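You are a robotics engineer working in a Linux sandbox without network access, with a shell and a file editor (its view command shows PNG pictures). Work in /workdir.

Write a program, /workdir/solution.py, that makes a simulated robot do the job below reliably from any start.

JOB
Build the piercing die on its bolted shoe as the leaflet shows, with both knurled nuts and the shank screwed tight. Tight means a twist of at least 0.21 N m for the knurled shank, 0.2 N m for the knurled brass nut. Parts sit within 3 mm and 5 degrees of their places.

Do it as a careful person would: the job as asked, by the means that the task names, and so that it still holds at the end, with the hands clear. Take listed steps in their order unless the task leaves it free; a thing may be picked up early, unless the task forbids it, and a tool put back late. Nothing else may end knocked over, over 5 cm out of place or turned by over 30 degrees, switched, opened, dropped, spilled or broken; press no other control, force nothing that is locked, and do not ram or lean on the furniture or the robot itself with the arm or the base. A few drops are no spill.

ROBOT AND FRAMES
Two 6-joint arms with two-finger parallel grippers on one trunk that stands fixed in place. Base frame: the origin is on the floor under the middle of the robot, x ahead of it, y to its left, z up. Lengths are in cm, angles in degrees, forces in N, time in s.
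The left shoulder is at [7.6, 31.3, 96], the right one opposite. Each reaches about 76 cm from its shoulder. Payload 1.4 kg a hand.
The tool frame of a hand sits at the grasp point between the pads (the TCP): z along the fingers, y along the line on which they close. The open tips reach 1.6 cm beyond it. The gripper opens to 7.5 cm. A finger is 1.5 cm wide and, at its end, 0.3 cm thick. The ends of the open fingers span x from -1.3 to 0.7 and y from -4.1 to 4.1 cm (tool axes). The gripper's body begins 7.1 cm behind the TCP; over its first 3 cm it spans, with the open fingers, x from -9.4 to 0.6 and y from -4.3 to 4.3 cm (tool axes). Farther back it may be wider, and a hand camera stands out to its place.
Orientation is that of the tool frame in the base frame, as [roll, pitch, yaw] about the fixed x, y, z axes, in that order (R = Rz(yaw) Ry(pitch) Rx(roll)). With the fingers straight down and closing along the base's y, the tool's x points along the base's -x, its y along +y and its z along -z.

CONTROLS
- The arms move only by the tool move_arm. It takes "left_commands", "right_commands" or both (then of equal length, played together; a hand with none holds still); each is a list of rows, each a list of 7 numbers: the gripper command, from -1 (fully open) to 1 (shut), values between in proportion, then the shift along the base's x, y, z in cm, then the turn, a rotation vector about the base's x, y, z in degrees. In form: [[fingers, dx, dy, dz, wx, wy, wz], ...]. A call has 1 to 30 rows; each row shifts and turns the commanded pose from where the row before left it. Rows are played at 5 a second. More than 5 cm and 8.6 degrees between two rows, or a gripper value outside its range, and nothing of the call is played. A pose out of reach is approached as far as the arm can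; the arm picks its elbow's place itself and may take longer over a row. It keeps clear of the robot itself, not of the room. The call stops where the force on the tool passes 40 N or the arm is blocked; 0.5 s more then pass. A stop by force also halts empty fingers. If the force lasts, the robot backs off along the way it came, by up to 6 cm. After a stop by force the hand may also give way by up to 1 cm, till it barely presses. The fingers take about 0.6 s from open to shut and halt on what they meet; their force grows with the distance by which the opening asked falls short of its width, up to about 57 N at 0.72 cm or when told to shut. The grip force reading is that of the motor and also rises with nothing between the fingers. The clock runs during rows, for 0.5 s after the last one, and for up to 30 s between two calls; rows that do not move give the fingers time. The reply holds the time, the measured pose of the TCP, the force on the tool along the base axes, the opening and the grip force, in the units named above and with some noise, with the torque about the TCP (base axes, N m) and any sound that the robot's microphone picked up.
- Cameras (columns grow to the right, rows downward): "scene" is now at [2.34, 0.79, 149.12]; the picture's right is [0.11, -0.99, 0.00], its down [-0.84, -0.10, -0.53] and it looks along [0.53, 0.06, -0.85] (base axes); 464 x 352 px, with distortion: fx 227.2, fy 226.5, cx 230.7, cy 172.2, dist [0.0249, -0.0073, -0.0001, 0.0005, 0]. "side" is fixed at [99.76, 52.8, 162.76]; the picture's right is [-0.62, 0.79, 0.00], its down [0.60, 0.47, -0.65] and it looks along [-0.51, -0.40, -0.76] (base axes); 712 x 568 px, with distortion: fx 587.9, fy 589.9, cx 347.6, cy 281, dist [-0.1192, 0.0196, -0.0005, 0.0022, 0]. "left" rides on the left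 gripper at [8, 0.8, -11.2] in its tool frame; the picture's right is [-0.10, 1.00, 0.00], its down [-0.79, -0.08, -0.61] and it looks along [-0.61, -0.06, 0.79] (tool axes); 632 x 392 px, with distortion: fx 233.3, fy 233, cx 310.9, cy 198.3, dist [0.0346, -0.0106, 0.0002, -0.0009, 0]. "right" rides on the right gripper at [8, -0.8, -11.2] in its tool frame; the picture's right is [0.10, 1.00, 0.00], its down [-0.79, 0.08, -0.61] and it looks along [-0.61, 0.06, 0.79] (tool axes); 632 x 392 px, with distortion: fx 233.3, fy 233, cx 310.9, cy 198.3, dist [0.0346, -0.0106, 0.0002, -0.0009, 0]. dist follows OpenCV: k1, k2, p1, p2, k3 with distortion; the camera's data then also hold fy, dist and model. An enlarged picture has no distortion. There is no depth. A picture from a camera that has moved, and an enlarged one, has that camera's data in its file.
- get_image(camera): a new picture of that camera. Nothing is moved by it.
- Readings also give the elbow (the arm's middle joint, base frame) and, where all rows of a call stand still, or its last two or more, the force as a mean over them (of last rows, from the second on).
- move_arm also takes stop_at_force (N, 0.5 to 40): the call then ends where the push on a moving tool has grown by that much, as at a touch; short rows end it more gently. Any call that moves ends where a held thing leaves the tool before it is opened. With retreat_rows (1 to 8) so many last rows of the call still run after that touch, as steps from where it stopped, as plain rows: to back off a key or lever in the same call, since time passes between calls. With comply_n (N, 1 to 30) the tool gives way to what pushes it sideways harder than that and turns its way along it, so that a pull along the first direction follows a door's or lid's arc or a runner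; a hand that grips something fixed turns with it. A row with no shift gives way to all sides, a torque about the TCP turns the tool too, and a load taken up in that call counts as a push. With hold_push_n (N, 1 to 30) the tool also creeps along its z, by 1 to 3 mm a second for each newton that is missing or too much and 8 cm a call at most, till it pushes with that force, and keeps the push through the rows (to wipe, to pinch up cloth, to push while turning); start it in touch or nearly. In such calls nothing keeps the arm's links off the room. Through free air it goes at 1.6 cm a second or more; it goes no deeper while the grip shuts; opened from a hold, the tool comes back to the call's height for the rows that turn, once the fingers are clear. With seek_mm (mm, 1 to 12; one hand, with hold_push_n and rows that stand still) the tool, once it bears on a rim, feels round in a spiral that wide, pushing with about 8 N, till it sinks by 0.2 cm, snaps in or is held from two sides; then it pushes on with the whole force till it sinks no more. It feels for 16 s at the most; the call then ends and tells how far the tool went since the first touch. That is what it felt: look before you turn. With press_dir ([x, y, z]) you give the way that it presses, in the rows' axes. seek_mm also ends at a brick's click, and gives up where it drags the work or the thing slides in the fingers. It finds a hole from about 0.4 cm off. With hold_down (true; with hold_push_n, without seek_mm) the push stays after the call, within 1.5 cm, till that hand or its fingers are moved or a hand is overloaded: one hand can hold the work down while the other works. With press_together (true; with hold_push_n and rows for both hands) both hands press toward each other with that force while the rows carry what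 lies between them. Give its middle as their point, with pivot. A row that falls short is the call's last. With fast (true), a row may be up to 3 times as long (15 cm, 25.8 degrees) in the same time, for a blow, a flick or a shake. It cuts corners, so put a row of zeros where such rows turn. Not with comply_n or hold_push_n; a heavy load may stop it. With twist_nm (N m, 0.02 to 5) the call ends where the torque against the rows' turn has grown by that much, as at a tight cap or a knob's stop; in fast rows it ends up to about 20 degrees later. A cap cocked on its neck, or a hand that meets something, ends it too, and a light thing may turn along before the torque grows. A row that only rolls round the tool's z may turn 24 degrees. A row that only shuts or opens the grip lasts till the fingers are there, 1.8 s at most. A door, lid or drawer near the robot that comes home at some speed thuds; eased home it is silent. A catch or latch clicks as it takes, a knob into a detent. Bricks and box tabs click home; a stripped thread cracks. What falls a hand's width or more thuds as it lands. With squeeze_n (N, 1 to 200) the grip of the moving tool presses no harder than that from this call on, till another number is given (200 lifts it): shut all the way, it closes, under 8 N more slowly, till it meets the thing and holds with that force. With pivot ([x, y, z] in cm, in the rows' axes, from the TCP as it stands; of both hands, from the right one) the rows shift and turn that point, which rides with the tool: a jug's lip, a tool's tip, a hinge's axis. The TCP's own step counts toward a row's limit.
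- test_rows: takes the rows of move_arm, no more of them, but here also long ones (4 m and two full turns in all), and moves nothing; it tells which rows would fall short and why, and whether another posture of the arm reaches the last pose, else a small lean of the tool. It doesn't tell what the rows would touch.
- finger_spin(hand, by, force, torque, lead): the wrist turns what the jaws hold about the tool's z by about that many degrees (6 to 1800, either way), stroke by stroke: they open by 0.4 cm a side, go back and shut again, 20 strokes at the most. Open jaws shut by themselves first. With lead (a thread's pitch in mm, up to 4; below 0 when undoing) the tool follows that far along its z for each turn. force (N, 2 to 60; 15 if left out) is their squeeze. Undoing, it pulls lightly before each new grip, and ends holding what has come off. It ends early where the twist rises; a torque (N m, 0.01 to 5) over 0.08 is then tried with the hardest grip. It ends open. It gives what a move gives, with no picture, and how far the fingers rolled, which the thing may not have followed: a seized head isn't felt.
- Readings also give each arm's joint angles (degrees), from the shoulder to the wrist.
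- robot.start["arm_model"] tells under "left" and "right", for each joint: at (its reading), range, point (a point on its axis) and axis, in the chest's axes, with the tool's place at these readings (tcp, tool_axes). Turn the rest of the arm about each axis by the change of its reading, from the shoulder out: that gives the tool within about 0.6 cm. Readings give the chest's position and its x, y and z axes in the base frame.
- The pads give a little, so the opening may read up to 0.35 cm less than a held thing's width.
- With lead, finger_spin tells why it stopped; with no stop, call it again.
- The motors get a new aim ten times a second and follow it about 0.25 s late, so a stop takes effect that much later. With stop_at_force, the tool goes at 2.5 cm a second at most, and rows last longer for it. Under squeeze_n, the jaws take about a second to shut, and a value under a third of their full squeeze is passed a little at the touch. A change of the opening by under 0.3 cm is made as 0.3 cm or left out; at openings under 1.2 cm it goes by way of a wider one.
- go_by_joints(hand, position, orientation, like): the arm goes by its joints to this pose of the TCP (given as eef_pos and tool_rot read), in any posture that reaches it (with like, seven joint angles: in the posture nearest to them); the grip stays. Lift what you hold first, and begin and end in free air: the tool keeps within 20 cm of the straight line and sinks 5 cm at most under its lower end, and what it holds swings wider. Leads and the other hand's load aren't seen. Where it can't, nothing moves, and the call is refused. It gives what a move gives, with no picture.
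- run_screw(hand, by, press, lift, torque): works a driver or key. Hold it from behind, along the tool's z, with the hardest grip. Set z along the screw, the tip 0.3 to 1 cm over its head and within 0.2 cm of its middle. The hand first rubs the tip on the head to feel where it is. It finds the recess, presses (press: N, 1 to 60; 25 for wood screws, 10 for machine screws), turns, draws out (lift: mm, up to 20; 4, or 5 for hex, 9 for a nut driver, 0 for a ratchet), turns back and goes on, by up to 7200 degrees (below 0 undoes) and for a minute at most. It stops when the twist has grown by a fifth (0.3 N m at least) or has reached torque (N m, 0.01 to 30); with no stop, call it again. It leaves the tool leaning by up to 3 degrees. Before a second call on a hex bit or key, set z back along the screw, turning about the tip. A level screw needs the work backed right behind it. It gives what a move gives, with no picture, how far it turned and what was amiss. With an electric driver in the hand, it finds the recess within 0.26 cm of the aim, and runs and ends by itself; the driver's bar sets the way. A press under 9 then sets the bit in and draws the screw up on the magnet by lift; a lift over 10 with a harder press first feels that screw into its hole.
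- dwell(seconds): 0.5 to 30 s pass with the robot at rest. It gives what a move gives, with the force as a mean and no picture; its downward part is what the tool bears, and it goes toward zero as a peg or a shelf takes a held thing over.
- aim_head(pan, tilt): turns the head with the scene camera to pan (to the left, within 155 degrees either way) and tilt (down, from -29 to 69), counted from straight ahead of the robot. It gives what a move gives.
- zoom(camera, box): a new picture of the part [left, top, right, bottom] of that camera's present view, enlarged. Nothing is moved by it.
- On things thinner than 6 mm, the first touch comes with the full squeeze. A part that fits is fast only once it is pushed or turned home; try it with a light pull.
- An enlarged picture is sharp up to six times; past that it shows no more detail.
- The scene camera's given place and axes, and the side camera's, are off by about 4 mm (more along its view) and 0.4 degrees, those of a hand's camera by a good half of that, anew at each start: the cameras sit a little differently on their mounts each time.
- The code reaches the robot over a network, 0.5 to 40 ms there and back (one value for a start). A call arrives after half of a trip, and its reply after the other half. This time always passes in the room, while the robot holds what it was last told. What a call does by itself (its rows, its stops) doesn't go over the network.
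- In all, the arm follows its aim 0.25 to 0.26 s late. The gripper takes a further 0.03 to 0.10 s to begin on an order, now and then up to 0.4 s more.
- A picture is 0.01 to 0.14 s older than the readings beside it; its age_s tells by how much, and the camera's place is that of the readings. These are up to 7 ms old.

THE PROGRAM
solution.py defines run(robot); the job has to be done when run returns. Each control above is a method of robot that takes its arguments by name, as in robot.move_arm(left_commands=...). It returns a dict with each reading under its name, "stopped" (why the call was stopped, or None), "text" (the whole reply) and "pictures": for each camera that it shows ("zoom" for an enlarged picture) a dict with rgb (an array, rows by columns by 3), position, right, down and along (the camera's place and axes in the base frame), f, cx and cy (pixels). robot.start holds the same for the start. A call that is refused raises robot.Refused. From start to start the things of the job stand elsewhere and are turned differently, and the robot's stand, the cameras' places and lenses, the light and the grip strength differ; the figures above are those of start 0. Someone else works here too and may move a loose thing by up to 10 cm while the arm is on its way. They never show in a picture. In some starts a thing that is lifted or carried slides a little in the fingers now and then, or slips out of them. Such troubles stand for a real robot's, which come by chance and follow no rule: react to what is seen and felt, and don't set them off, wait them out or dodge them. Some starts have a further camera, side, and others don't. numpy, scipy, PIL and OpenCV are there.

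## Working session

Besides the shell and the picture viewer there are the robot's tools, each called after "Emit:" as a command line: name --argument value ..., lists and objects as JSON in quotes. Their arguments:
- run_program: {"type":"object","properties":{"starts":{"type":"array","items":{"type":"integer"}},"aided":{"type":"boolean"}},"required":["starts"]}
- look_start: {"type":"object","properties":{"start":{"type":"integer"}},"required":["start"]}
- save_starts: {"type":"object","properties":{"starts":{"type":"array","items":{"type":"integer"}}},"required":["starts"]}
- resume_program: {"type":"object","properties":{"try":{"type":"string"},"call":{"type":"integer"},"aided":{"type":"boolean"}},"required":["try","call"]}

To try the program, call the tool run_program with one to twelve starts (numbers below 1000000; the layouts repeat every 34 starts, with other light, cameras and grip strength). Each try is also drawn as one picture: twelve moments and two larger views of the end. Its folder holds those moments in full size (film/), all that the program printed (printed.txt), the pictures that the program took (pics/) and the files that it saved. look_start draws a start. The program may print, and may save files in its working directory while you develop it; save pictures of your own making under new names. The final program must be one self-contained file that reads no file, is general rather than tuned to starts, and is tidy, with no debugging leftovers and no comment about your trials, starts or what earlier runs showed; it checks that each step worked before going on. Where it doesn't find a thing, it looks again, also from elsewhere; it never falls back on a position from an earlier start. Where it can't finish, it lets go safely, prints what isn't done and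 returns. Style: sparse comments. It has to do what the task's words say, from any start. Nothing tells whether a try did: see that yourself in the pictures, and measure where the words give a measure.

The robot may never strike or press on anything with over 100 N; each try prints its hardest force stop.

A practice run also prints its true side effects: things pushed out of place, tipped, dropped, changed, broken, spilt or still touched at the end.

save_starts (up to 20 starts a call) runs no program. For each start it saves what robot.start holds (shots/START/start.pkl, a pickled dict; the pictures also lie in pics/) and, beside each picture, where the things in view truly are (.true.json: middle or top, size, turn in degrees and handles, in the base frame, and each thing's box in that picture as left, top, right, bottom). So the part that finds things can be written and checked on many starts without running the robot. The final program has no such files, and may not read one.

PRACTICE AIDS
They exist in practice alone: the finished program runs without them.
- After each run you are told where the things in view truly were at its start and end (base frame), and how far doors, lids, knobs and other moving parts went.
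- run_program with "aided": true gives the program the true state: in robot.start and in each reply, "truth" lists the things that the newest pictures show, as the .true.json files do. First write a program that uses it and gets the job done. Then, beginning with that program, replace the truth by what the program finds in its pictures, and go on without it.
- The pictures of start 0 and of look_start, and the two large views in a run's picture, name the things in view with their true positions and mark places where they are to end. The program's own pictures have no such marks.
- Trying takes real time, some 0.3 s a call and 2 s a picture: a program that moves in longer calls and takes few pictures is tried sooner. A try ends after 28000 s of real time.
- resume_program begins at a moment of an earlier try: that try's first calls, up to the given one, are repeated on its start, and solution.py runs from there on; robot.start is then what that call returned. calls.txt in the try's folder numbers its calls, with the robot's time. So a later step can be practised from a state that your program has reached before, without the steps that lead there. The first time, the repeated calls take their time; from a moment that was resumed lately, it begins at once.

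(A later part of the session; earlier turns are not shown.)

View /workdir/pics/m.png

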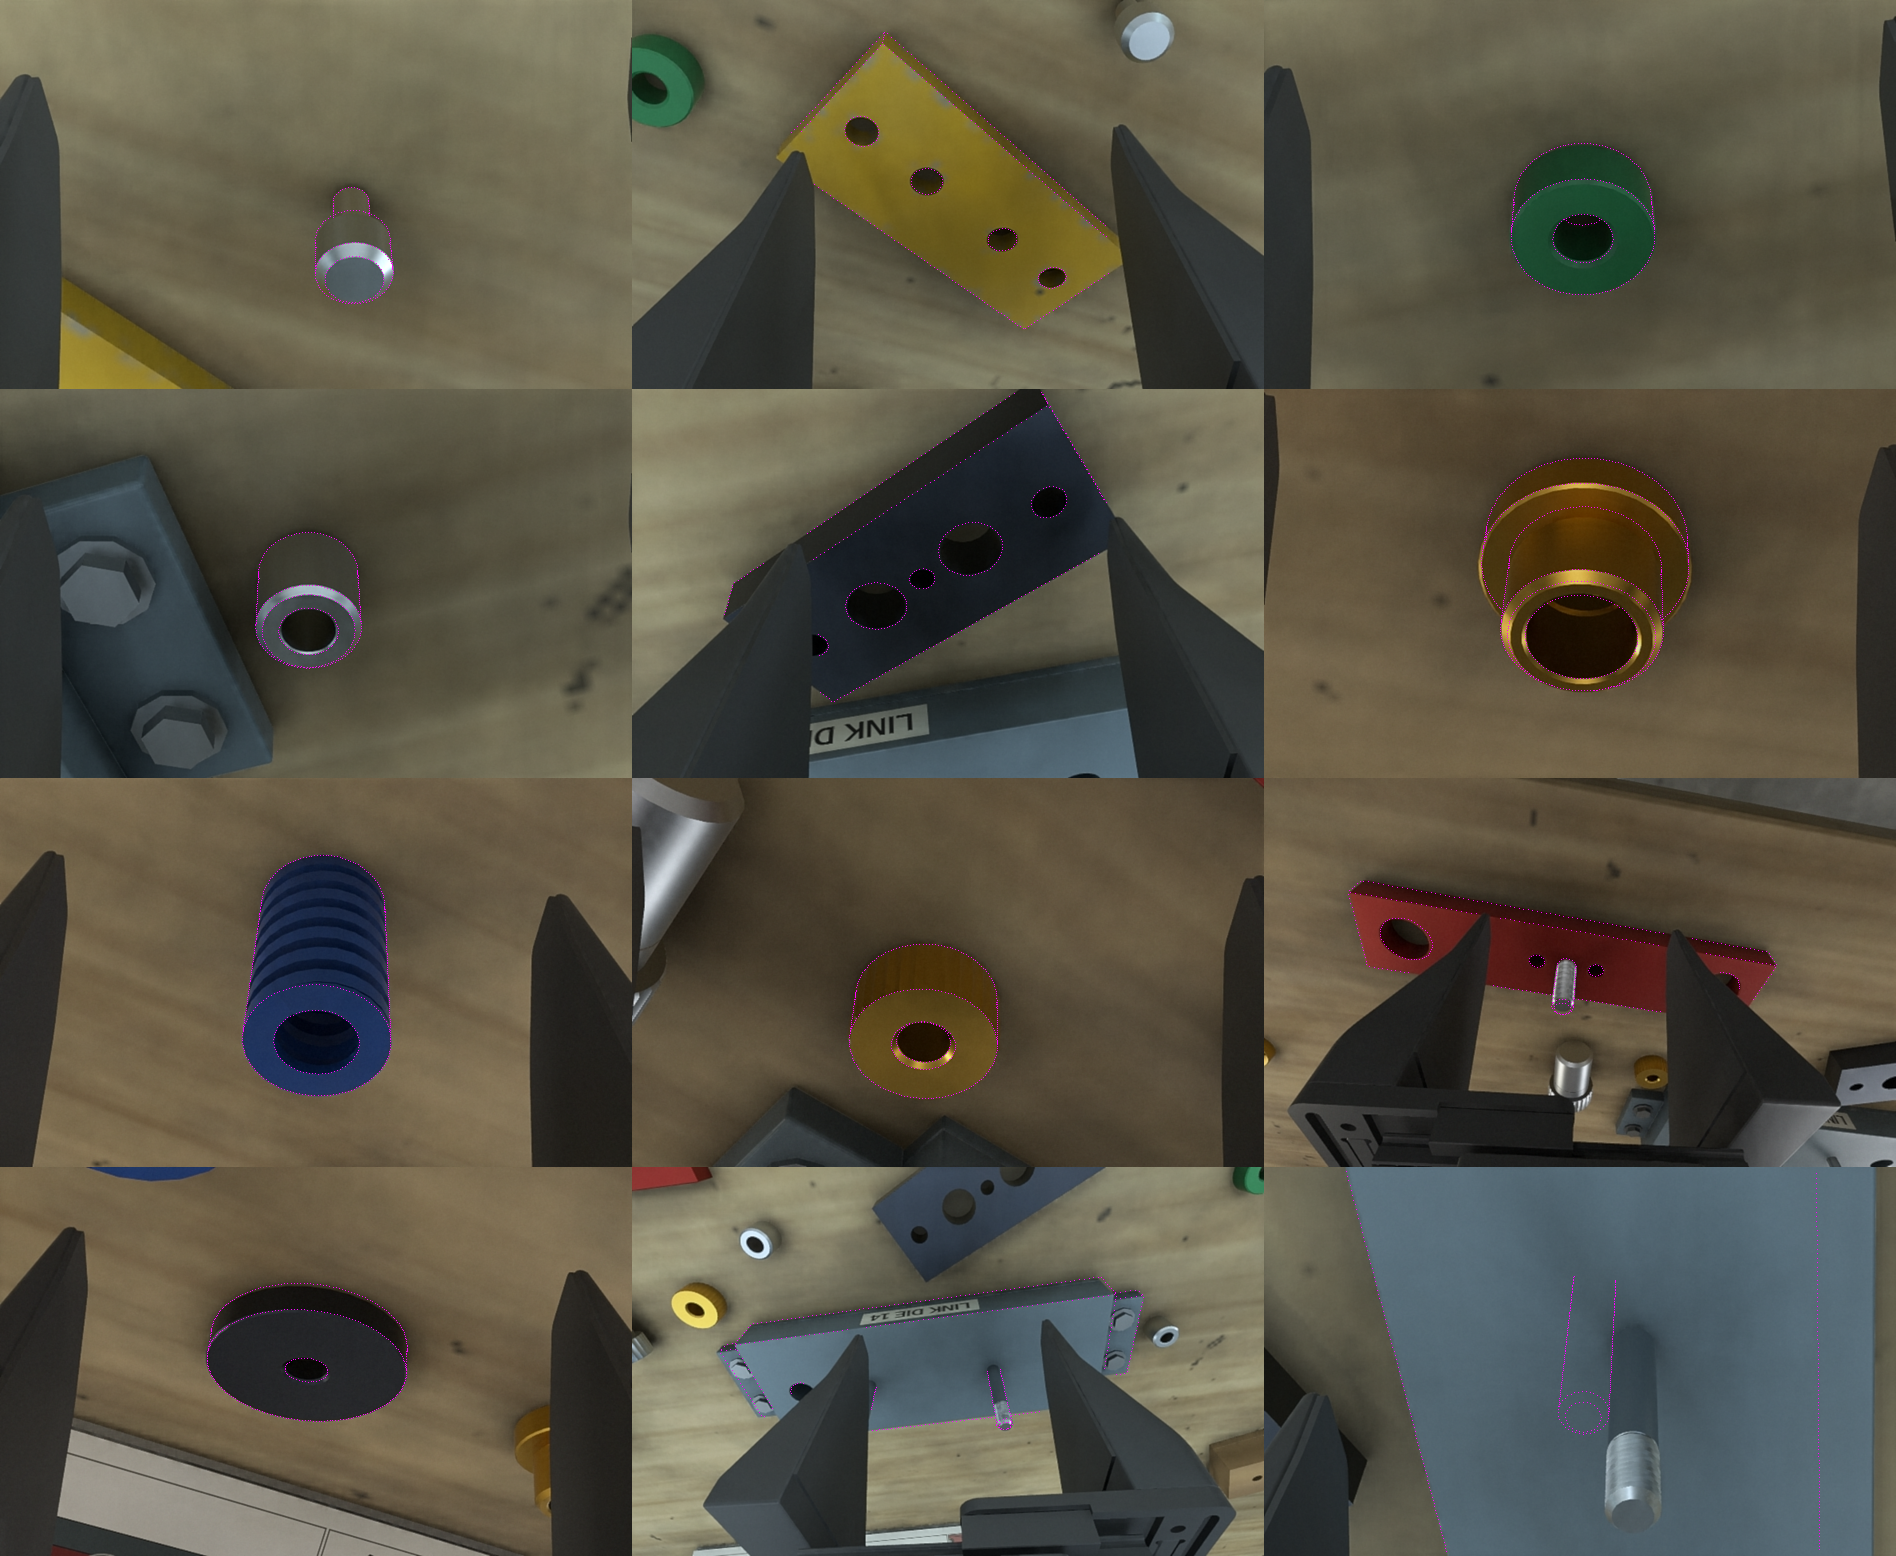

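```bash
cd /workdir && ls -la . src tools runs && cat src/a_geom.py
```

```text
.:
total 44
drwxr-xr-x  8 agent agent 4096 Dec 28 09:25 .
drwxr-xr-x 22 root  root  4096 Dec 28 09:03 ..
drwxr-xr-x  2 agent agent 4096 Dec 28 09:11 pics
drwxr-xr-x 20 agent agent 4096 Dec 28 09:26 runs
drwxr-xr-x 22 agent agent 4096 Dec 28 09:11 shots
-rw-r--r--  1 agent agent 6977 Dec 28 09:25 solution.py
drwxr-xr-x  2 agent agent 4096 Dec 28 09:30 src
drwxr-xr-x  3 agent agent 4096 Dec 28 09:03 start0
drwxr-xr-x  2 agent agent 4096 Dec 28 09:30 tools

runs:
total 80
drwxr-xr-x 20 agent agent 4096 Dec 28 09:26 .
drwxr-xr-x  8 agent agent 4096 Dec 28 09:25 ..
drwxr-xr-x  4 agent agent 4096 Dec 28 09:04 001_start0
drwxr-xr-x  4 agent agent 4096 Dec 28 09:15 003_start0
drwxr-xr-x  4 agent agent 4096 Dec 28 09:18 004_start0
drwxr-xr-x  4 agent agent 4096 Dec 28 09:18 004_start1
drwxr-xr-x  4 agent agent 4096 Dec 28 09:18 004_start2
drwxr-xr-x  4 agent agent 4096 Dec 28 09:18 004_start3
drwxr-xr-x  4 agent agent 4096 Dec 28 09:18 004_start4
drwxr-xr-x  4 agent agent 4096 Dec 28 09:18 004_start5
drwxr-xr-x  4 agent agent 4096 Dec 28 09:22 005_start0
drwxr-xr-x  4 agent agent 4096 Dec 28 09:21 005_start34
drwxr-xr-x  4 agent agent 4096 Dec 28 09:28 006_start10
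drwxr-xr-x  4 agent agent 4096 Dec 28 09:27 006_start11
drwxr-xr-x  4 agent agent 4096 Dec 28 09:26 006_start12
drwxr-xr-x  4 agent agent 4096 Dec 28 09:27 006_start13
drwxr-xr-x  4 agent agent 4096 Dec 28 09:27 006_start6
drwxr-xr-x  4 agent agent 4096 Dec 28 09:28 006_start7
drwxr-xr-x  4 agent agent 4096 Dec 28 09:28 006_start8
drwxr-xr-x  4 agent agent 4096 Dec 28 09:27 006_start9

src:
total 44
drwxr-xr-x 2 agent agent 4096 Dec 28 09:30 .
drwxr-xr-x 8 agent agent 4096 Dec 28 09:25 ..
-rw-r--r-- 1 agent agent 7445 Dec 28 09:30 a_geom.py
-rw-r--r-- 1 agent agent 9217 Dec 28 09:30 c_fit.py
-rw-r--r-- 1 agent agent  881 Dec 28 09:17 exp1.py
-rw-r--r-- 1 agent agent 3088 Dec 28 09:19 exp2.py
-rw-r--r-- 1 agent agent 3210 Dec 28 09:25 exp3.py
-rw-r--r-- 1 agent agent 3767 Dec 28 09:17 kin0.py

tools:
total 28
drwxr-xr-x 2 agent agent 4096 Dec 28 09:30 .
drwxr-xr-x 8 agent agent 4096 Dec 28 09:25 ..
-rw-r--r-- 1 agent agent  932 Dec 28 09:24 common.py
-rw-r--r-- 1 agent agent 4255 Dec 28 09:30 dims.py
-rw-r--r-- 1 agent agent  556 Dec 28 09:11 mont.py
-rw-r--r-- 1 agent agent  683 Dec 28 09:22 recmont.py
import cv2
import numpy as np
from scipy.spatial.transform import Rotation

X, Y, Z = np.eye(3)
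TABLE = 74.0


# ---------------------------------------------------------------- frames

def turn(vec):
    return cv2.Rodrigues(np.radians(np.asarray(vec, float)))[0]


def turn_of(R):
    return Rotation.from_matrix(R).as_rotvec(degrees=True)


def frame(p=(0, 0, 0), R=None):
    T = np.eye(4)
    T[:3, 3] = p
    if R is not None:
        T[:3, :3] = R
    return T


def inv(T):
    return frame(-T[:3, :3].T @ T[:3, 3], T[:3, :3].T)


def apply(T, P):
    return np.asarray(P) @ T[:3, :3].T + T[:3, 3]


def flat(x, y, z, yaw=0.0):
    return frame((x, y, z), turn(Z * yaw))


def shifted(T, d):
    return frame(T[:3, 3] + d, T[:3, :3])


def nudged(T, d, about):
    """T shifted by d[:3] and turned by d[3:] about a point."""
    R = turn(d[3:])
    return frame(about + R @ (T[:3, 3] - about) + d[:3], R @ T[:3, :3])


def heading(v):
    return np.degrees(np.arctan2(v[1], v[0]))


def angle(a, b):
    return np.degrees(np.arctan2(norm(np.cross(a, b)), np.dot(a, b)))


def norm(v):
    return np.linalg.norm(v, axis=-1)


def unit(v):
    return v / (norm(v)[..., None] + 1e-12)


def wrap(a, period=360.0):
    return (a + period / 2) % period - period / 2


def swing(a, b):
    """The smallest turn that takes direction a to direction b."""
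    return turn(unit(np.cross(a, b)) * angle(a, b))


# ---------------------------------------------------------------- solids

def segment(a, b, step):
    a, b = np.asarray(a, float), np.asarray(b, float)
    n = max(2, int(norm(b - a) / step))
    return a + np.outer((np.arange(n) + .5) / n, b - a), np.tile(unit(b - a), (n, 1))


def circle(x, y, z, r, step):
    n = max(12, int(2 * np.pi * r / step))
    a = (np.arange(n) + .5) * 2 * np.pi / n
    return np.c_[x + r * np.cos(a), y + r * np.sin(a), np.full(n, z)], np.c_[-np.sin(a), np.cos(a), np.zeros(n)]


class Round:
    """A turned solid along z, given by (z, radius) corners of its outside and of its bore."""

    def __init__(self, outside, bore=(), x=0.0, y=0.0, rims=None):
        self.outside, self.bore = np.array(outside, float), np.array(bore, float)
        self.x, self.y = x, y
        self.rims = list(outside) + list(bore) if rims is None else rims
        r = self.outside[:, 1].max()
        self.low = np.array([x - r, y - r, self.outside[0, 0]])
        self.high = np.array([x + r, y + r, self.outside[-1, 0]])

    def distance(self, P):
        r, z = np.hypot(P[..., 0] - self.x, P[..., 1] - self.y), P[..., 2]
        out = r - np.interp(z, *self.outside.T)
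        if len(self.bore):
            out = np.maximum(out, np.interp(z, *self.bore.T) - r)
        up = np.maximum(self.low[2] - z, z - self.high[2])
        return np.where((out > 0) & (up > 0), np.hypot(out, up), np.maximum(out, up))

    def edges(self, eye, step):
        found = [circle(self.x, self.y, z, r, step) for z, r in self.rims]
        dx, dy = eye[0] - self.x, eye[1] - self.y
        for (z0, r), (z1, r1) in zip(self.outside, self.outside[1:]):
            if abs(r - r1) < 1e-6 and z1 - z0 > .25 and np.hypot(dx, dy) > 1.2 * r:
                for side in (1, -1):
                    a = np.arctan2(dy, dx) + side * np.arccos(r / np.hypot(dx, dy))
                    x, y = self.x + r * np.cos(a), self.y + r * np.sin(a)
                    found.append(segment((x, y, z0), (x, y, z1), step))
        return found


class Slab:
    """A box with upright holes, given as (x, radius), along its middle line."""

    def __init__(self, length, width, z0, z1, holes=(), x=0.0):
        self.low = np.array([x - length / 2, -width / 2, z0])
        self.high = np.array([x + length / 2, width / 2, z1])
        self.holes = holes

    def distance(self, P):
        d = np.maximum(self.low - P, P - self.high)
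        out = norm(np.maximum(d, 0)) + np.minimum(d.max(-1), 0)
        for x, r in self.holes:
            out = np.maximum(out, r - np.hypot(P[..., 0] - x, P[..., 1]))
        return out

    def edges(self, eye, step):
        (x0, y0, z0), (x1, y1, z1) = self.low, self.high
        ring = [(x0, y0), (x1, y0), (x1, y1), (x0, y1)]
        found = []
        for a, b in zip(ring, ring[1:] + ring[:1]):
            found += [segment((*a, z), (*b, z), 1.5 * step) for z in (z0, z1)]
            found.append(segment((*a, z0), (*a, z1), 1.5 * step))
        return found + [circle(x, 0, z1, r, step) for x, r in self.holes]


def crosses(solid, A, B, margin, samples=24):
    """Which of the lines from the points A to the point B pass through a solid."""
    D = B - A
    D = np.where(np.abs(D) < 1e-9, 1e-9, D)
    t0, t1 = (solid.low - max(margin, 0) - A) / D, (solid.high + max(margin, 0) - A) / D
    near, far = np.maximum(np.minimum(t0, t1).max(1), 0), np.minimum(np.maximum(t0, t1).min(1), 1)
    hit = far > near
    if hit.any():
        t = near[hit, None] + (far - near)[hit, None] * ((np.arange(samples) + .5) / samples) ** 1.5
        hit[hit] = solid.distance(A[hit, None] + t[..., None] * D[hit, None]).min(1) < margin
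    return hit


class Finger:
    """One finger in the tool frame: a wedge whose inner face lies half the opening from the middle."""

    def __init__(self, side, opening):
        self.side, self.half = side, opening / 2
        ys = side * self.half, side * (self.half + 3.2)
        self.low, self.high = np.array([-9.6, min(ys), -7.3]), np.array([.65, max(ys), 1.6])

    @staticmethod
    def back(z):
        return np.interp(z, (-5.6, -4.2, 1.6), (-9.6, -5.9, -.6))

    @staticmethod
    def thickness(z):
        return np.interp(z, (-6, -1.3, 1.6), (3.1, .76, .22))

    def distance(self, P):
        x, u, z = P[..., 0], self.side * P[..., 1] - self.half, P[..., 2]
        return np.max([x - .65, .74 * (self.back(z) - x), -u, .92 * (u - self.thickness(z)), z - 1.6, -7.3 - z], 0)


def hand_solids(opening):
    return [Finger(1, opening), Finger(-1, opening), Slab(10.4, max(8.8, opening + 6), -8.8, -6.1, x=-4.4)]


class Body:
    """A thing with a pose; give is how far a fit may shift (cm) and turn (degrees) it along its own axes."""

    def __init__(self, kind, solids, pose, give=None):
        self.kind, self.solids, self.pose = kind, solids, pose
        self.give = give
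        self.pivot = np.zeros(3)
        self.low = np.min([s.low for s in solids], 0)
        self.high = np.max([s.high for s in solids], 0)

    @property
    def position(self):
        return self.pose[:3, 3]

    @property
    def axis(self):
        return self.pose[:3, 2]

    @property
    def middle(self):
        return apply(self.pose, (self.low + self.high) / 2)

    @property
    def radius(self):
        return norm(self.high - self.low) / 2

    def at(self, pose, give=None):
        return Body(self.kind, self.solids, pose, give)

    def distance(self, P):
        P = apply(inv(self.pose), P)
        return np.min([s.distance(P) for s in self.solids], 0)

    def edges(self, eye, step):
        eye = apply(inv(self.pose), eye)
        found = [e for s in self.solids for e in s.edges(eye, step)]
        P, D = (np.vstack(v) for v in zip(*found))
        seen = ~np.any([crosses(s, P, eye, -.015) for s in self.solids], 0)
        return P[seen], D[seen]

    def hides(self, P, eye, margin):
        back = inv(self.pose)
        P, eye = apply(back, P), apply(back, eye)
        return np.any([crosses(s, P, eye, margin) for s in self.solids], 0)
```

```bash
cd /workdir && cat src/c_fit.py && cat src/kin0.py && cat tools/common.py tools/dims.py && cat /tmp/o.py
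```

```text
# ---------------------------------------------------------------- fitting models to pictures

class View:
    """An undistorted picture and the pose of its camera."""

    def __init__(self, pic, base=None):
        self.f, self.centre = pic['f'], np.array([pic['cx'], pic['cy']])
        rgb = np.ascontiguousarray(pic['rgb'])
        if pic.get('dist') is not None:
            lens = np.array([[self.f, 0, pic['cx']], [0, pic.get('fy', self.f), pic['cy']], [0, 0, 1]])
            square = np.array([[self.f, 0, pic['cx']], [0, self.f, pic['cy']], [0, 0, 1]])
            rgb = cv2.undistort(rgb, lens, np.array(pic['dist'], float), None, square)
        u, _, v = np.linalg.svd(np.c_[pic['right'], pic['down'], pic['along']])
        self.pose = frame(pic['position'], u @ v) if base is None else base
        self.rgb = rgb
        self.size = np.array(rgb.shape[1::-1])
        soft = cv2.GaussianBlur(rgb.astype(np.float32), (0, 0), .8)
        self.tones = soft @ np.array([[.33, .75, .4], [.34, -.75, .4], [.33, 0, -.8]], np.float32)
        grain = np.median(norm(np.diff(self.tones[::4], axis=1)) / (self.tones[::4, 1:, 0] + 25))
        self.faint = max(.012, 1.6 * grain)
        self.fields = {}

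    @property
    def eye(self):
        return self.pose[:3, 3]

    def project(self, P):
        C = apply(inv(self.pose), P)
        return C[..., :2] / np.maximum(C[..., 2:], 1e-3) * self.f + self.centre

    def ray(self, uv):
        uv = (np.asarray(uv, float) - self.centre) / self.f
        return np.concatenate([uv, np.ones(uv.shape[:-1] + (1,))], -1) @ self.pose[:3, :3].T

    def on_level(self, uv, z):
        d = self.ray(uv)
        return self.eye + d * ((z - self.eye[2]) / np.minimum(d[..., 2:], -1e-3))

    def inside(self, uv, margin=3):
        return np.all((uv > margin) & (uv < self.size - 1 - margin), -1)

    def normals(self, P, D):
        along = unit(self.project(P + .01 * D) - self.project(P))
        return np.c_[-along[:, 1], along[:, 0]]

    def field(self, blur):
        """Edge direction at doubled angle, saturated in contrast."""
        if blur not in self.fields:
            if blur == 0:
                scale = 8 * (self.tones[..., :1] + 25)
                gx, gy = (cv2.Sobel(self.tones, -1, *d) / scale for d in ((1, 0), (0, 1)))
                xx, yy, xy = (gx * gx).sum(-1), (gy * gy).sum(-1), (gx * gy).sum(-1)
                power = xx + yy
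                around = cv2.GaussianBlur(power, (0, 0), 2.5)
                self.fields[0] = np.dstack([xx - yy, 2 * xy]) / (.5 * power + around + (1.5 * self.faint) ** 2)[..., None]
            else:
                self.fields[blur] = cv2.GaussianBlur(self.field(0), (0, 0), blur)
        return self.fields[blur]

    def support(self, uv, n, blur=0):
        """How well edges of the picture run along model points with normals n, point by point."""
        both = sample(self.field(blur), uv)
        return both[..., 0] * (n[:, 0] ** 2 - n[:, 1] ** 2) + both[..., 1] * 2 * n[:, 0] * n[:, 1]

    def nearest_edges(self, uv, n, reach):
        step = .5 if reach <= 4 else 1.0
        offsets = np.arange(-reach - 2 * step, reach + 2.1 * step, step)
        line = uv[:, None] + offsets[:, None] * n[:, None]
        along = 1.3 * np.c_[-n[:, 1], n[:, 0]][:, None]
        tones = sum(sample(self.tones, line + k * along) for k in (-1, 0, 1)) / 3
        slope = norm(tones[:, 2:] - tones[:, :-2]) / (2 * step)
        a, b, c = slope[:, :-2], slope[:, 1:-1], slope[:, 2:]
        contrast = b / (tones[:, 2:-2, 0] + 25)
        place = offsets[2:-2] + step * .5 * (a - c) / np.minimum(a - 2 * b + c, -1e-6)
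        clear = contrast ** 2 / (contrast ** 2 + (2 * self.faint) ** 2)
        merit = ((b >= a) & (b > c) & (contrast > self.faint)) * clear * np.exp(-(place / reach) ** 2 * 1.5)
        rows, best = np.arange(len(uv)), merit.argmax(1)
        found = merit[rows, best] > 0
        return np.where(found, place[rows, best], 0), found * clear[rows, best]


def sample(image, uv):
    shape = uv.shape[:-1]
    uv = uv.reshape(-1, 2).astype(np.float32)
    rows = np.zeros((len(uv) // 512 + 1, 512, 2), np.float32)
    rows.reshape(-1, 2)[:len(uv)] = uv
    got = cv2.remap(image, rows, None, cv2.INTER_LINEAR, borderMode=cv2.BORDER_REPLICATE)
    return got.reshape(len(rows) * 512, -1)[:len(uv)].reshape(shape + image.shape[2:])


def outline(view, body, others=(), spacing=4.0):
    """Points (body frame) on those edges of a body that a view shows, and the edges' directions."""
    step = spacing * norm(body.middle - view.eye) / view.f
    P, D = body.edges(view.eye, step)
    W = apply(body.pose, P)
    keep = view.inside(view.project(W)) & ((W - view.eye) @ view.pose[:3, 2] > 2)
    P, D, W = P[keep], D[keep], W[keep]
    for other in others:
        if other is not body and len(P):
            keep = ~other.hides(W, view.eye, .1 if other.kind == 'hand' else -.015)
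            P, D, W = P[keep], D[keep], W[keep]
    return P, D


def drawn(view, body, P, D, pose=None):
    pose = body.pose if pose is None else pose
    W = apply(pose, P)
    return view.project(W), view.normals(W, D @ pose[:3, :3].T)


def match(view, body, others=()):
    """Mean edge support of a body as it is posed, and the number of points behind it."""
    P, D = outline(view, body, others, 2.5)
    if len(P) < 8:
        return 0.0, len(P)
    uv, n = drawn(view, body, P, D)
    return float(np.max([view.support(uv + k * n, n) for k in (-.7, 0, .7)], 0).mean()), len(P)


def slide(view, uv, n, reach, blur=1.0):
    """Edge support for every shift of a drawn outline within reach (pixels)."""
    low = np.floor(uv.min(0)).astype(int)
    size = np.ceil(uv.max(0)).astype(int) - low + 1
    at = np.rint(uv - low).astype(int)
    stencil = np.zeros((size[1], size[0], 2), np.float32)
    np.add.at(stencil, (at[:, 1], at[:, 0]), np.c_[n[:, 0] ** 2 - n[:, 1] ** 2, 2 * n[:, 0] * n[:, 1]] / len(uv))
    move = np.float32([[1, 0, reach - low[0]], [0, 1, reach - low[1]]])
    window = cv2.warpAffine(view.field(blur), move, tuple(int(s) for s in size + 2 * reach), flags=cv2.INTER_NEAREST)
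    return cv2.matchTemplate(window, stencil, cv2.TM_CCORR)


def peaks(score, count, apart):
    score, found = score.copy(), []
    for _ in range(count):
        _, best, _, at = cv2.minMaxLoc(score)
        found.append((best, np.array(at, float)))
        cv2.circle(score, at, int(apart), -1, -1)
    return found


def refine(views, bodies, others=(), reaches=(6, 4, 3, 2, 1.5, 1.5), rig=None, carried=()):
    """Moves bodies within their give till their edges lie on those of the views.

    rig is the hand, as a body with give, that the views and the carried bodies ride on."""
    movers = [b for b in bodies if b.give is not None] + ([rig] if rig is not None else [])
    slots = {id(b): slice(6 * i, 6 * i + 6) for i, b in enumerate(movers)}
    prior = np.concatenate([np.maximum(b.give, 1e-3) ** -2. for b in movers])
    total = np.concatenate([offset(b.expected, b.pose, b.pivot) if hasattr(b, 'expected') else np.zeros(6) for b in movers])
    everything = list(bodies) + list(others)
    for k, reach in enumerate(reaches):
        if k % 3 == 0:
            lines = [(v, b, *outline(v, b, everything)) for v in views for b in bodies]
        H, g = np.diag(prior), -prior * total
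        rows = []
        for view, body, P, D in lines:
            if len(P) < 4:
                continue
            W = apply(body.pose, P)
            uv, n = drawn(view, body, P, D)
            miss, weight = view.nearest_edges(uv, n, reach)
            C = apply(inv(view.pose), W)
            pull = np.c_[n, -(n * C[:, :2]).sum(1) / C[:, 2]] * (view.f / C[:, 2:]) @ view.pose[:3, :3].T
            J = np.zeros((len(P), len(total)))
            for mover, sign in ((body, 1), (rig, -1)):
                if id(mover) in slots and not (sign < 0 and body in carried):
                    lever = np.cross(W - apply(mover.pose, mover.pivot), pull) * np.pi / 180
                    J[:, slots[id(mover)]] += sign * np.c_[pull @ mover.pose[:3, :3], lever @ mover.pose[:3, :3]]
            rows.append((J, miss, weight))
        if not rows:
            return None
        J, miss, weight = (np.concatenate(v) for v in zip(*rows))
        step, noise = np.zeros(len(total)), max(.5, reach / 3)
        for _ in range(4):
            w = weight / (1 + ((miss - J @ step) / noise) ** 2) / (3 * noise) ** 2
            info = H + J.T @ (J * w[:, None])
            step = np.linalg.solve(info, g + J.T @ (w * miss))
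        total += step
        for mover in movers:
            before = mover.pose
            mover.pose = before @ nudged(np.eye(4), step[slots[id(mover)]], mover.pivot)
            if mover is rig:
                for rider in list(views) + list(carried):
                    rider.pose = mover.pose @ inv(before) @ rider.pose
    spread = np.linalg.inv(info)
    for mover in movers:
        mover.spread = spread[slots[id(mover)], slots[id(mover)]]
    return spread


def offset(A, B, pivot=np.zeros(3)):
    """Shift of the pivot and turn that lead from pose A to pose B, along A's axes."""
    D = inv(A) @ B
    return np.r_[apply(D, pivot) - pivot, turn_of(D[:3, :3])]
import numpy as np, pickle, time, os, sys
import cv2
from scipy.spatial.transform import Rotation as Ro
def rot(axis, deg):
    return Ro.from_rotvec(np.asarray(axis, float) * np.radians(deg)).as_matrix()
X, Y, Z = np.eye(3)
FLIP = np.diag([-1., 1, -1])
def down(yaw, tilt=0):
    return rot(Z, yaw) @ rot(Y, -tilt) @ FLIP
def fk(side, q):
    a, s, e, w, v, r = q
    R = rot(Z, a); p = np.array([6, 30 * side, 96.]) + R @ [2, 0, 0]
    R = R @ rot(Y, s); p = p + R @ [0, 0, 26.4]
    R = R @ rot(Y, e - 90); p = p + R @ [24.5, 0, 6]
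    R = R @ rot(Y, w - 90); p = p + R @ [0, 0, -7.4]
    R = R @ rot(X, v) @ rot(Z, r)
    return p + R @ [-4.4, 0, -16.63], R @ FLIP
def ik(side, p, R):
    R = R @ FLIP
    W = np.asarray(p) - R @ [-4.4, 0, -16.63] - [6, 30 * side, 96.]
    a = np.degrees(np.arctan2(W[1], W[0]))
    phi, v, r = Ro.from_matrix(rot(Z, -a) @ R).as_euler('YXZ', degrees=True)
    x = np.hypot(W[0], W[1]) - 2 + 7.4 * np.sin(np.radians(phi)); z = W[2] + 7.4 * np.cos(np.radians(phi))
    l1, l2 = 26.4, np.hypot(24.5, 6)
    c = (x * x + z * z - l1 * l1 - l2 * l2) / (2 * l1 * l2)
    if abs(c) > 1: return None
    b = np.arccos(c)
    s = np.degrees(np.arctan2(x, z) - np.arctan2(l2 * np.sin(b), l1 + l2 * np.cos(b)))
    e = np.degrees(b + np.arctan2(6, 24.5))
    return np.array([a, s, e, phi - s - e + 180, v, r])
class A:
    def __init__(s, robot, h):
        s.r = robot; s.h = h; s.side = 1 if h == 'left' else -1; s.last = robot.start; s.p, s.R = s.read(); s.g = -1
    def read(s):
        return np.array(s.last[s.h + '_eef_pos']), Ro.from_euler('xyz', s.last[s.h + '_tool_rot'], degrees=True).as_matrix()
    def rows(s, p, R, n=None, joint=True, step=4.0):
        q0, q1 = ik(s.side, s.p, s.R), ik(s.side, p, R)
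        assert q1 is not None
        for n in ([n] if n else range(1, 100)):
            ps = [fk(s.side, q0 + (q1 - q0) * k / n) for k in range(n + 1)]
            if not joint:
                w = Ro.from_matrix(R @ s.R.T).as_rotvec()
                ps = [(s.p + (p - s.p) * k / n, Ro.from_rotvec(w * k / n).as_matrix() @ s.R) for k in range(n + 1)]
            rows = [[s.g, *(b[0] - a[0]), *Ro.from_matrix(b[1] @ a[1].T).as_rotvec(degrees=True)] for a, b in zip(ps, ps[1:])]
            a = np.array(rows)
            if np.linalg.norm(a[:, 1:4], axis=1).max() < step and np.linalg.norm(a[:, 4:], axis=1).max() < 8.4: break
        return [[float(x) for x in r] for r in rows]
    def go(s, p, R, tag='', still=0, joint=True, step=4.0, **kw):
        p = np.array(p, float); t = time.time()
        rows = s.rows(p, R, joint=joint, step=step) + [[s.g, 0, 0, 0, 0, 0, 0]] * still
        for i in range(0, len(rows), 30):
            s.last = s.r.move_arm(**{s.h + '_commands': rows[i:i + 30]}, **kw)
        s.p = p; s.R = R
        m, Rm = s.read()
        print(tag, 't', s.last['t'], 'cmd', p.round(2), 'err', (m - p).round(2), Ro.from_matrix(Rm @ R.T).as_rotvec(degrees=True).round(1), 'F', s.last[s.h + '_ft_force'], s.last[s.h + '_joint angles'], s.last['stopped'], 'real %.2f' % (time.time() - t))
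def both(L, Rr, pl, pr):
    n = max(len(L.rows(*pl)), len(Rr.rows(*pr)))
    a, b = L.rows(*pl, n=n), Rr.rows(*pr, n=n)
    for i in range(0, n, 30):
        L.last = Rr.last = L.r.move_arm(left_commands=a[i:i + 30], right_commands=b[i:i + 30])
    L.p, L.R = pl; Rr.p, Rr.R = pr
def project(c, P):
    P = np.atleast_2d(P) - c['position']
    x, y, z = P @ c['right'], P @ c['down'], P @ c['along']
    x, y = x / z, y / z
    k1, k2, p1, p2, k3 = c.get('dist', [0] * 5)
    r2 = x * x + y * y; g = 1 + k1 * r2 + k2 * r2 * r2 + k3 * r2 ** 3
    return np.c_[(x * g + 2 * p1 * x * y + p2 * (r2 + 2 * x * x)) * c['f'] + c['cx'], (y * g + p1 * (r2 + 2 * y * y) + 2 * p2 * x * y) * c.get('fy', c['f']) + c['cy']]
import json,glob,cv2,numpy as np,pickle,os,re
np.set_printoptions(precision=2,suppress=True,linewidth=170)
def loadpic(png):
    d=json.load(open(png[:-4]+'.json'));d={k:(np.array(v) if isinstance(v,list) else v) for k,v in d.items()}
    d['rgb']=cv2.imread(png)[...,::-1].copy();return d
def truth(s):
    d={}
    for f in glob.glob(f'/workdir/shots/{s}/pics/*.true.json'):
        for th in json.load(open(f))['things']: d[(th['name'],tuple(th['centre']))]=th
    return list(d.values())
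def montage(ims,cols,out='/workdir/pics/m.png',sc=1):
    ims=[cv2.resize(i,None,fx=sc,fy=sc,interpolation=cv2.INTER_AREA if sc<1 else cv2.INTER_CUBIC) if sc!=1 else i for i in ims]
    h=max(i.shape[0] for i in ims);w=max(i.shape[1] for i in ims)
    M=np.zeros((h*((len(ims)+cols-1)//cols),w*cols,3),np.uint8)
    for k,i in enumerate(ims):M[k//cols*h:k//cols*h+i.shape[0],k%cols*w:k%cols*w+i.shape[1]]=i
    cv2.imwrite(out,M[...,::-1])
D=dict(sl=22,sw=8.4,sh=2.4,fl=2.4,fw=6,fh=.8,pil=8.4,pr=.85,stud=4.0,sr=.4,st=7.2,sc=.12,
 bh=.46,bx=1.6,br=.86,bc=.35,yx=1.6,yr=.45,yh=.46,hh=1.2,hr=1.3,hp=.4,hs=.5,hc=.12,hx=1.6,hpil=8.4,bstud=4,ystud=4,
 btc=.1,btr=.45,pinc=.15,pins=.3,pinh=1.1,spr=.46,nr=1.15,nh=1.1,nb=.42,nc=.08,sgr=.92,buf=.7,bur=1.25,bub=.86,buc=.12,dr=.56,
 kr=1.6,kh=1.2,shr=1.25,shh=4.4,shc=.15,plc=.15,pur=.4,puh=.7,puc=.08,rl=21,rw=4,rh=3)
def shapes(d):
    globals().update(d)
    stud_=lambda x:Round([(sh,sr),(st-sc,sr),(st,sr-sc)],x=x,rims=[(st-sc,sr),(st,sr-sc)])
    return dict(
    shoe=[Slab(sl,sw,0,sh,[(-pil,pr),(pil,pr)]),Slab(fl,fw,0,fh,x=(sl+fl)/2),Slab(fl,fw,0,fh,x=-(sl+fl)/2),stud_(stud),stud_(-stud)],
    block=[Slab(10.4,4.6,0,1.6,[(-bstud,bh),(bstud,bh),(-bx,br),(bx,br),(0,bc)])],
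    stripper=[Slab(10.4,4.6,0,.8,[(-ystud,yh),(ystud,yh),(-yx,yr),(yx,yr)])],
    holder=[Slab(21.6,4.6,0,hh,[(-hpil,hr),(hpil,hr),(-hx,hp),(hx,hp)]),Round([(hh,hs),(4.4-hc,hs),(4.4,hs-hc)])],
    button=[Round([(0,.8-btc),(btc,.8),(1.6-btc,.8),(1.6,.8-btc)],[(0,btr),(1.6,btr)])],
    pin=[Round([(0,pins),(pinh,pins),(pinh+.001,.6),(2.1-pinc,.6),(2.1,.6-pinc)])],
    spacer=[Round([(0,1.1),(1,1.1)],[(0,spr),(1,spr)])],
    nut=[Round([(0,nr),(nh,nr)],[(0,nb),(nh-nc,nb),(nh,nb+nc)])],
    spring=[Round([(0,1.6),(5.2,1.6)],[(0,sgr),(5.2,sgr)])],
    bush=[Round([(0,1.7),(buf,1.7),(buf+.001,bur),(2.4-buc,bur),(2.4,bur-buc)],[(0,bub),(2.4,bub)])],
    disc=[Round([(0,2.6),(.8,2.6)],[(0,dr),(.8,dr)])],
    shank=[Round([(0,kr),(kh,kr),(kh+.001,shr),(shh-shc,shr),(shh,shr-shc)])],
    pillar=[Round([(0,.8-plc),(plc,.8),(10.8-plc,.8),(10.8,.8-plc)])],
    punch=[Round([(0,pur),(5.3-puh,pur),(5.3-puh+.001,.65),(5.3-puc,.65),(5.3,.65-puc)])],
    )
def overlay(view,bodies,others=(),sc=1):
    im=cv2.resize(view.rgb,None,fx=sc,fy=sc,interpolation=cv2.INTER_CUBIC) if sc!=1 else view.rgb.copy()
    for b in bodies:
        P,_=outline(view,b,list(bodies)+list(others),3)
        for u,v in (view.project(apply(b.pose,P))+.5)*sc-.5 if len(P) else []:
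            im[int(round(v)),int(round(u))]=(255,0,255) if b.give is not None else (0,255,255)
    return im
def coarse(v,b,others,reach,depths,yaws=(0,),blur=1.5):
    best=[]
    for yw in yaws:
      for k in depths:
        c=b.middle;T=nudged(b.pose,np.r_[(c-v.eye)*k,0,0,yw],c);bb=b.at(T)
        P,Dd=outline(v,bb,others,2.5)
        if len(P)<10: continue
        uv,n=drawn(v,bb,P,Dd)
        s,at=peaks(slide(v,uv,n,reach,blur),1,3)[0]
        c=bb.middle;u=v.project(c)+at-reach;d=v.ray(u);z=(c-v.eye)@v.pose[:3,2]
        best.append((s,shifted(T,v.eye+d*z-c)))
    s,T=max(best,key=lambda t:t[0]);b.pose=T;return s
def calib(items,kind,names,reaches=(6,4,3,2,2,1.5,1.5),shapes=shapes):
    """items: (view, body, others)"""
    for reach in reaches:
        S=shapes(D)[kind];n=len(names);H=np.zeros((n,n));g=np.zeros(n)
        for v,b,oth in items:
            b.solids=S;refine([v],[b],oth,(reach,reach))
            step=2.5*norm(b.middle-v.eye)/v.f*1.00037
            eye=apply(inv(b.pose),v.eye)
            def pts(S): return [np.vstack(x) for x in zip(*[e for s in S for e in s.edges(eye,step)])]
            P,Dd=pts(S);W=apply(b.pose,P)
            keep=~np.any([crosses(s,P,eye,-.015) for s in S],0)&v.inside(v.project(W))
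            for o in oth: keep&=~o.hides(W,v.eye,.15)
            uv,nn=drawn(v,b,P,Dd);miss,w=v.nearest_edges(uv,nn,reach);w=w*keep/(1+(miss/max(.5,reach/3))**2)
            J=[]
            for k in range(6):
                d=np.zeros(6);d[k]=1e-3
                J.append(((v.project(apply(b.pose@nudged(np.eye(4),d,b.pivot),P))-uv)*nn).sum(1)/1e-3)
            for nm in names:
                d=dict(D);d[nm]+=1e-6;P2=pts(shapes(d)[kind])[0]
                J.append(((v.project(apply(b.pose,P2))-uv)*nn).sum(1)/1e-6 if P2.shape==P.shape else 0*miss)
            J=np.array(J).T;A=J.T@(J*w[:,None])+np.diag([1e-3]*6+[0]*n);r=J.T@(w*miss)
            K=np.linalg.solve(A[:6,:6],A[:6,6:]);H+=A[6:,6:]-A[6:,:6]@K;g+=r[6:]-K.T@r[:6]
        d=np.linalg.solve(H+np.eye(n)*20,g)
        for nm,x in zip(names,d): D[nm]=float(D[nm]+x)
    sd=np.sqrt(np.diag(np.linalg.inv(H+np.eye(n))))
    print(kind,' '.join('%s=%.3f(%.3f)'%(nm,D[nm],s) for nm,s in zip(names,sd)))
import sys,time;sys.path.insert(0,'/workdir/tools')
from common import *
for f in ('src/a_geom.py','src/c_fit.py','tools/dims.py'): exec(open('/workdir/'+f).read())
S=shapes(D)
N=dict(pin='pinc pins pinh',stripper='ystud yh yx yr',spacer='spr',button='btc btr',block='bstud bh bx br bc',bush='buf bur bub buc',spring='sgr',nut='nh nb nc',holder='hh hpil hr hx hp hs',disc='dr')
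for r,k,T in pickle.load(open('/tmp/fit0.pkl','rb')):
    if k not in N: continue
    v=View(r['pic']);b=Body(k,S[k],T,np.array([1,1,1,4,4,4.]));b.pivot=(b.low+b.high)/2
    calib([(v,b,[Body('hand',hand_solids(r['width']),frame(*r['read']))])],k,N[k].split(),(4,3,2,2,2))
items=[];meta=[]
D.update(st=7.4)
S=shapes(D)
for run,s in [('005',0)]+[('006',s) for s in range(7,12)]:
    rec=pickle.load(open(f'/workdir/runs/{run}_start{s}/rec.pkl','rb'))
    c=(49.5,10) if s==0 else [float(x) for x in re.search(r'shoe \[(.*?)\]',open(f'/workdir/runs/{run}_start{s}/log.txt').read()).group(1).split()[:2]]
    # head view of the shoe
    if s:
        tiles=[View(loadpic(f)) for f in sorted(glob.glob(f'/workdir/runs/{run}_start{s}/pics/*zoom.png'))];tiles=[t for t in tiles if t.size[0]==464]
    else: tiles=[View(loadpic(f)) for f in sorted(glob.glob(f'/workdir/runs/004_start0/pics/*zoom.png'))]
    b=Body('shoe',S['shoe'],flat(*c,74,90),np.array([1,1,0,0,0,4.]))
    t=max(tiles,key=lambda t:len(outline(t,b)[0]));coarse(t,b,[],60,[0],(-3,0,3));b.pose=flat(*t.on_level(t.project(b.position),74)[:2],74,heading(b.pose[:3,0]))
    refine(tiles,[b],[],(8,6,4,3,2,2));print(s,c,b.position,heading(b.pose[:3,0]),match(t,b));home=b.pose
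    for r in rec:
        if r['tag']!='shoe' or r['pic']['f']>400: continue
        v=View(r['pic']);b=Body('shoe',S['shoe'],home,np.array([1,1,1,4,4,4.]));b.pivot=(b.low+b.high)/2
        hand=Body('hand',hand_solids(r['width']),frame(*r['read']))
        coarse(v,b,[hand],50,np.arange(-.09,.091,.03),(-4,-2,0,2,4),2.5);refine([v],[b],[hand],(12,10,8,6,6,4,3,2,2,2))
        m=match(v,b,[hand])[0]
        if m>.6: items.append((v,b,[hand]));meta.append((s,r,home))
        else: print('bad',s,m)
print(len(items))
calib(items,'shoe','sl sw sh fl fw fh pr stud sr st sc'.split(),(6,6,4,4,3,2,2,1.5))
pickle.dump([(s,r['hand'],r['read'],r['cmd'],home,b.pose,v.pose) for (s,r,home),(v,b,o) in zip(meta,items)],open('/tmp/cal.pkl','wb'))
montage([overlay(v,[b],o) for v,b,o in items[::8]][:6],3)
```

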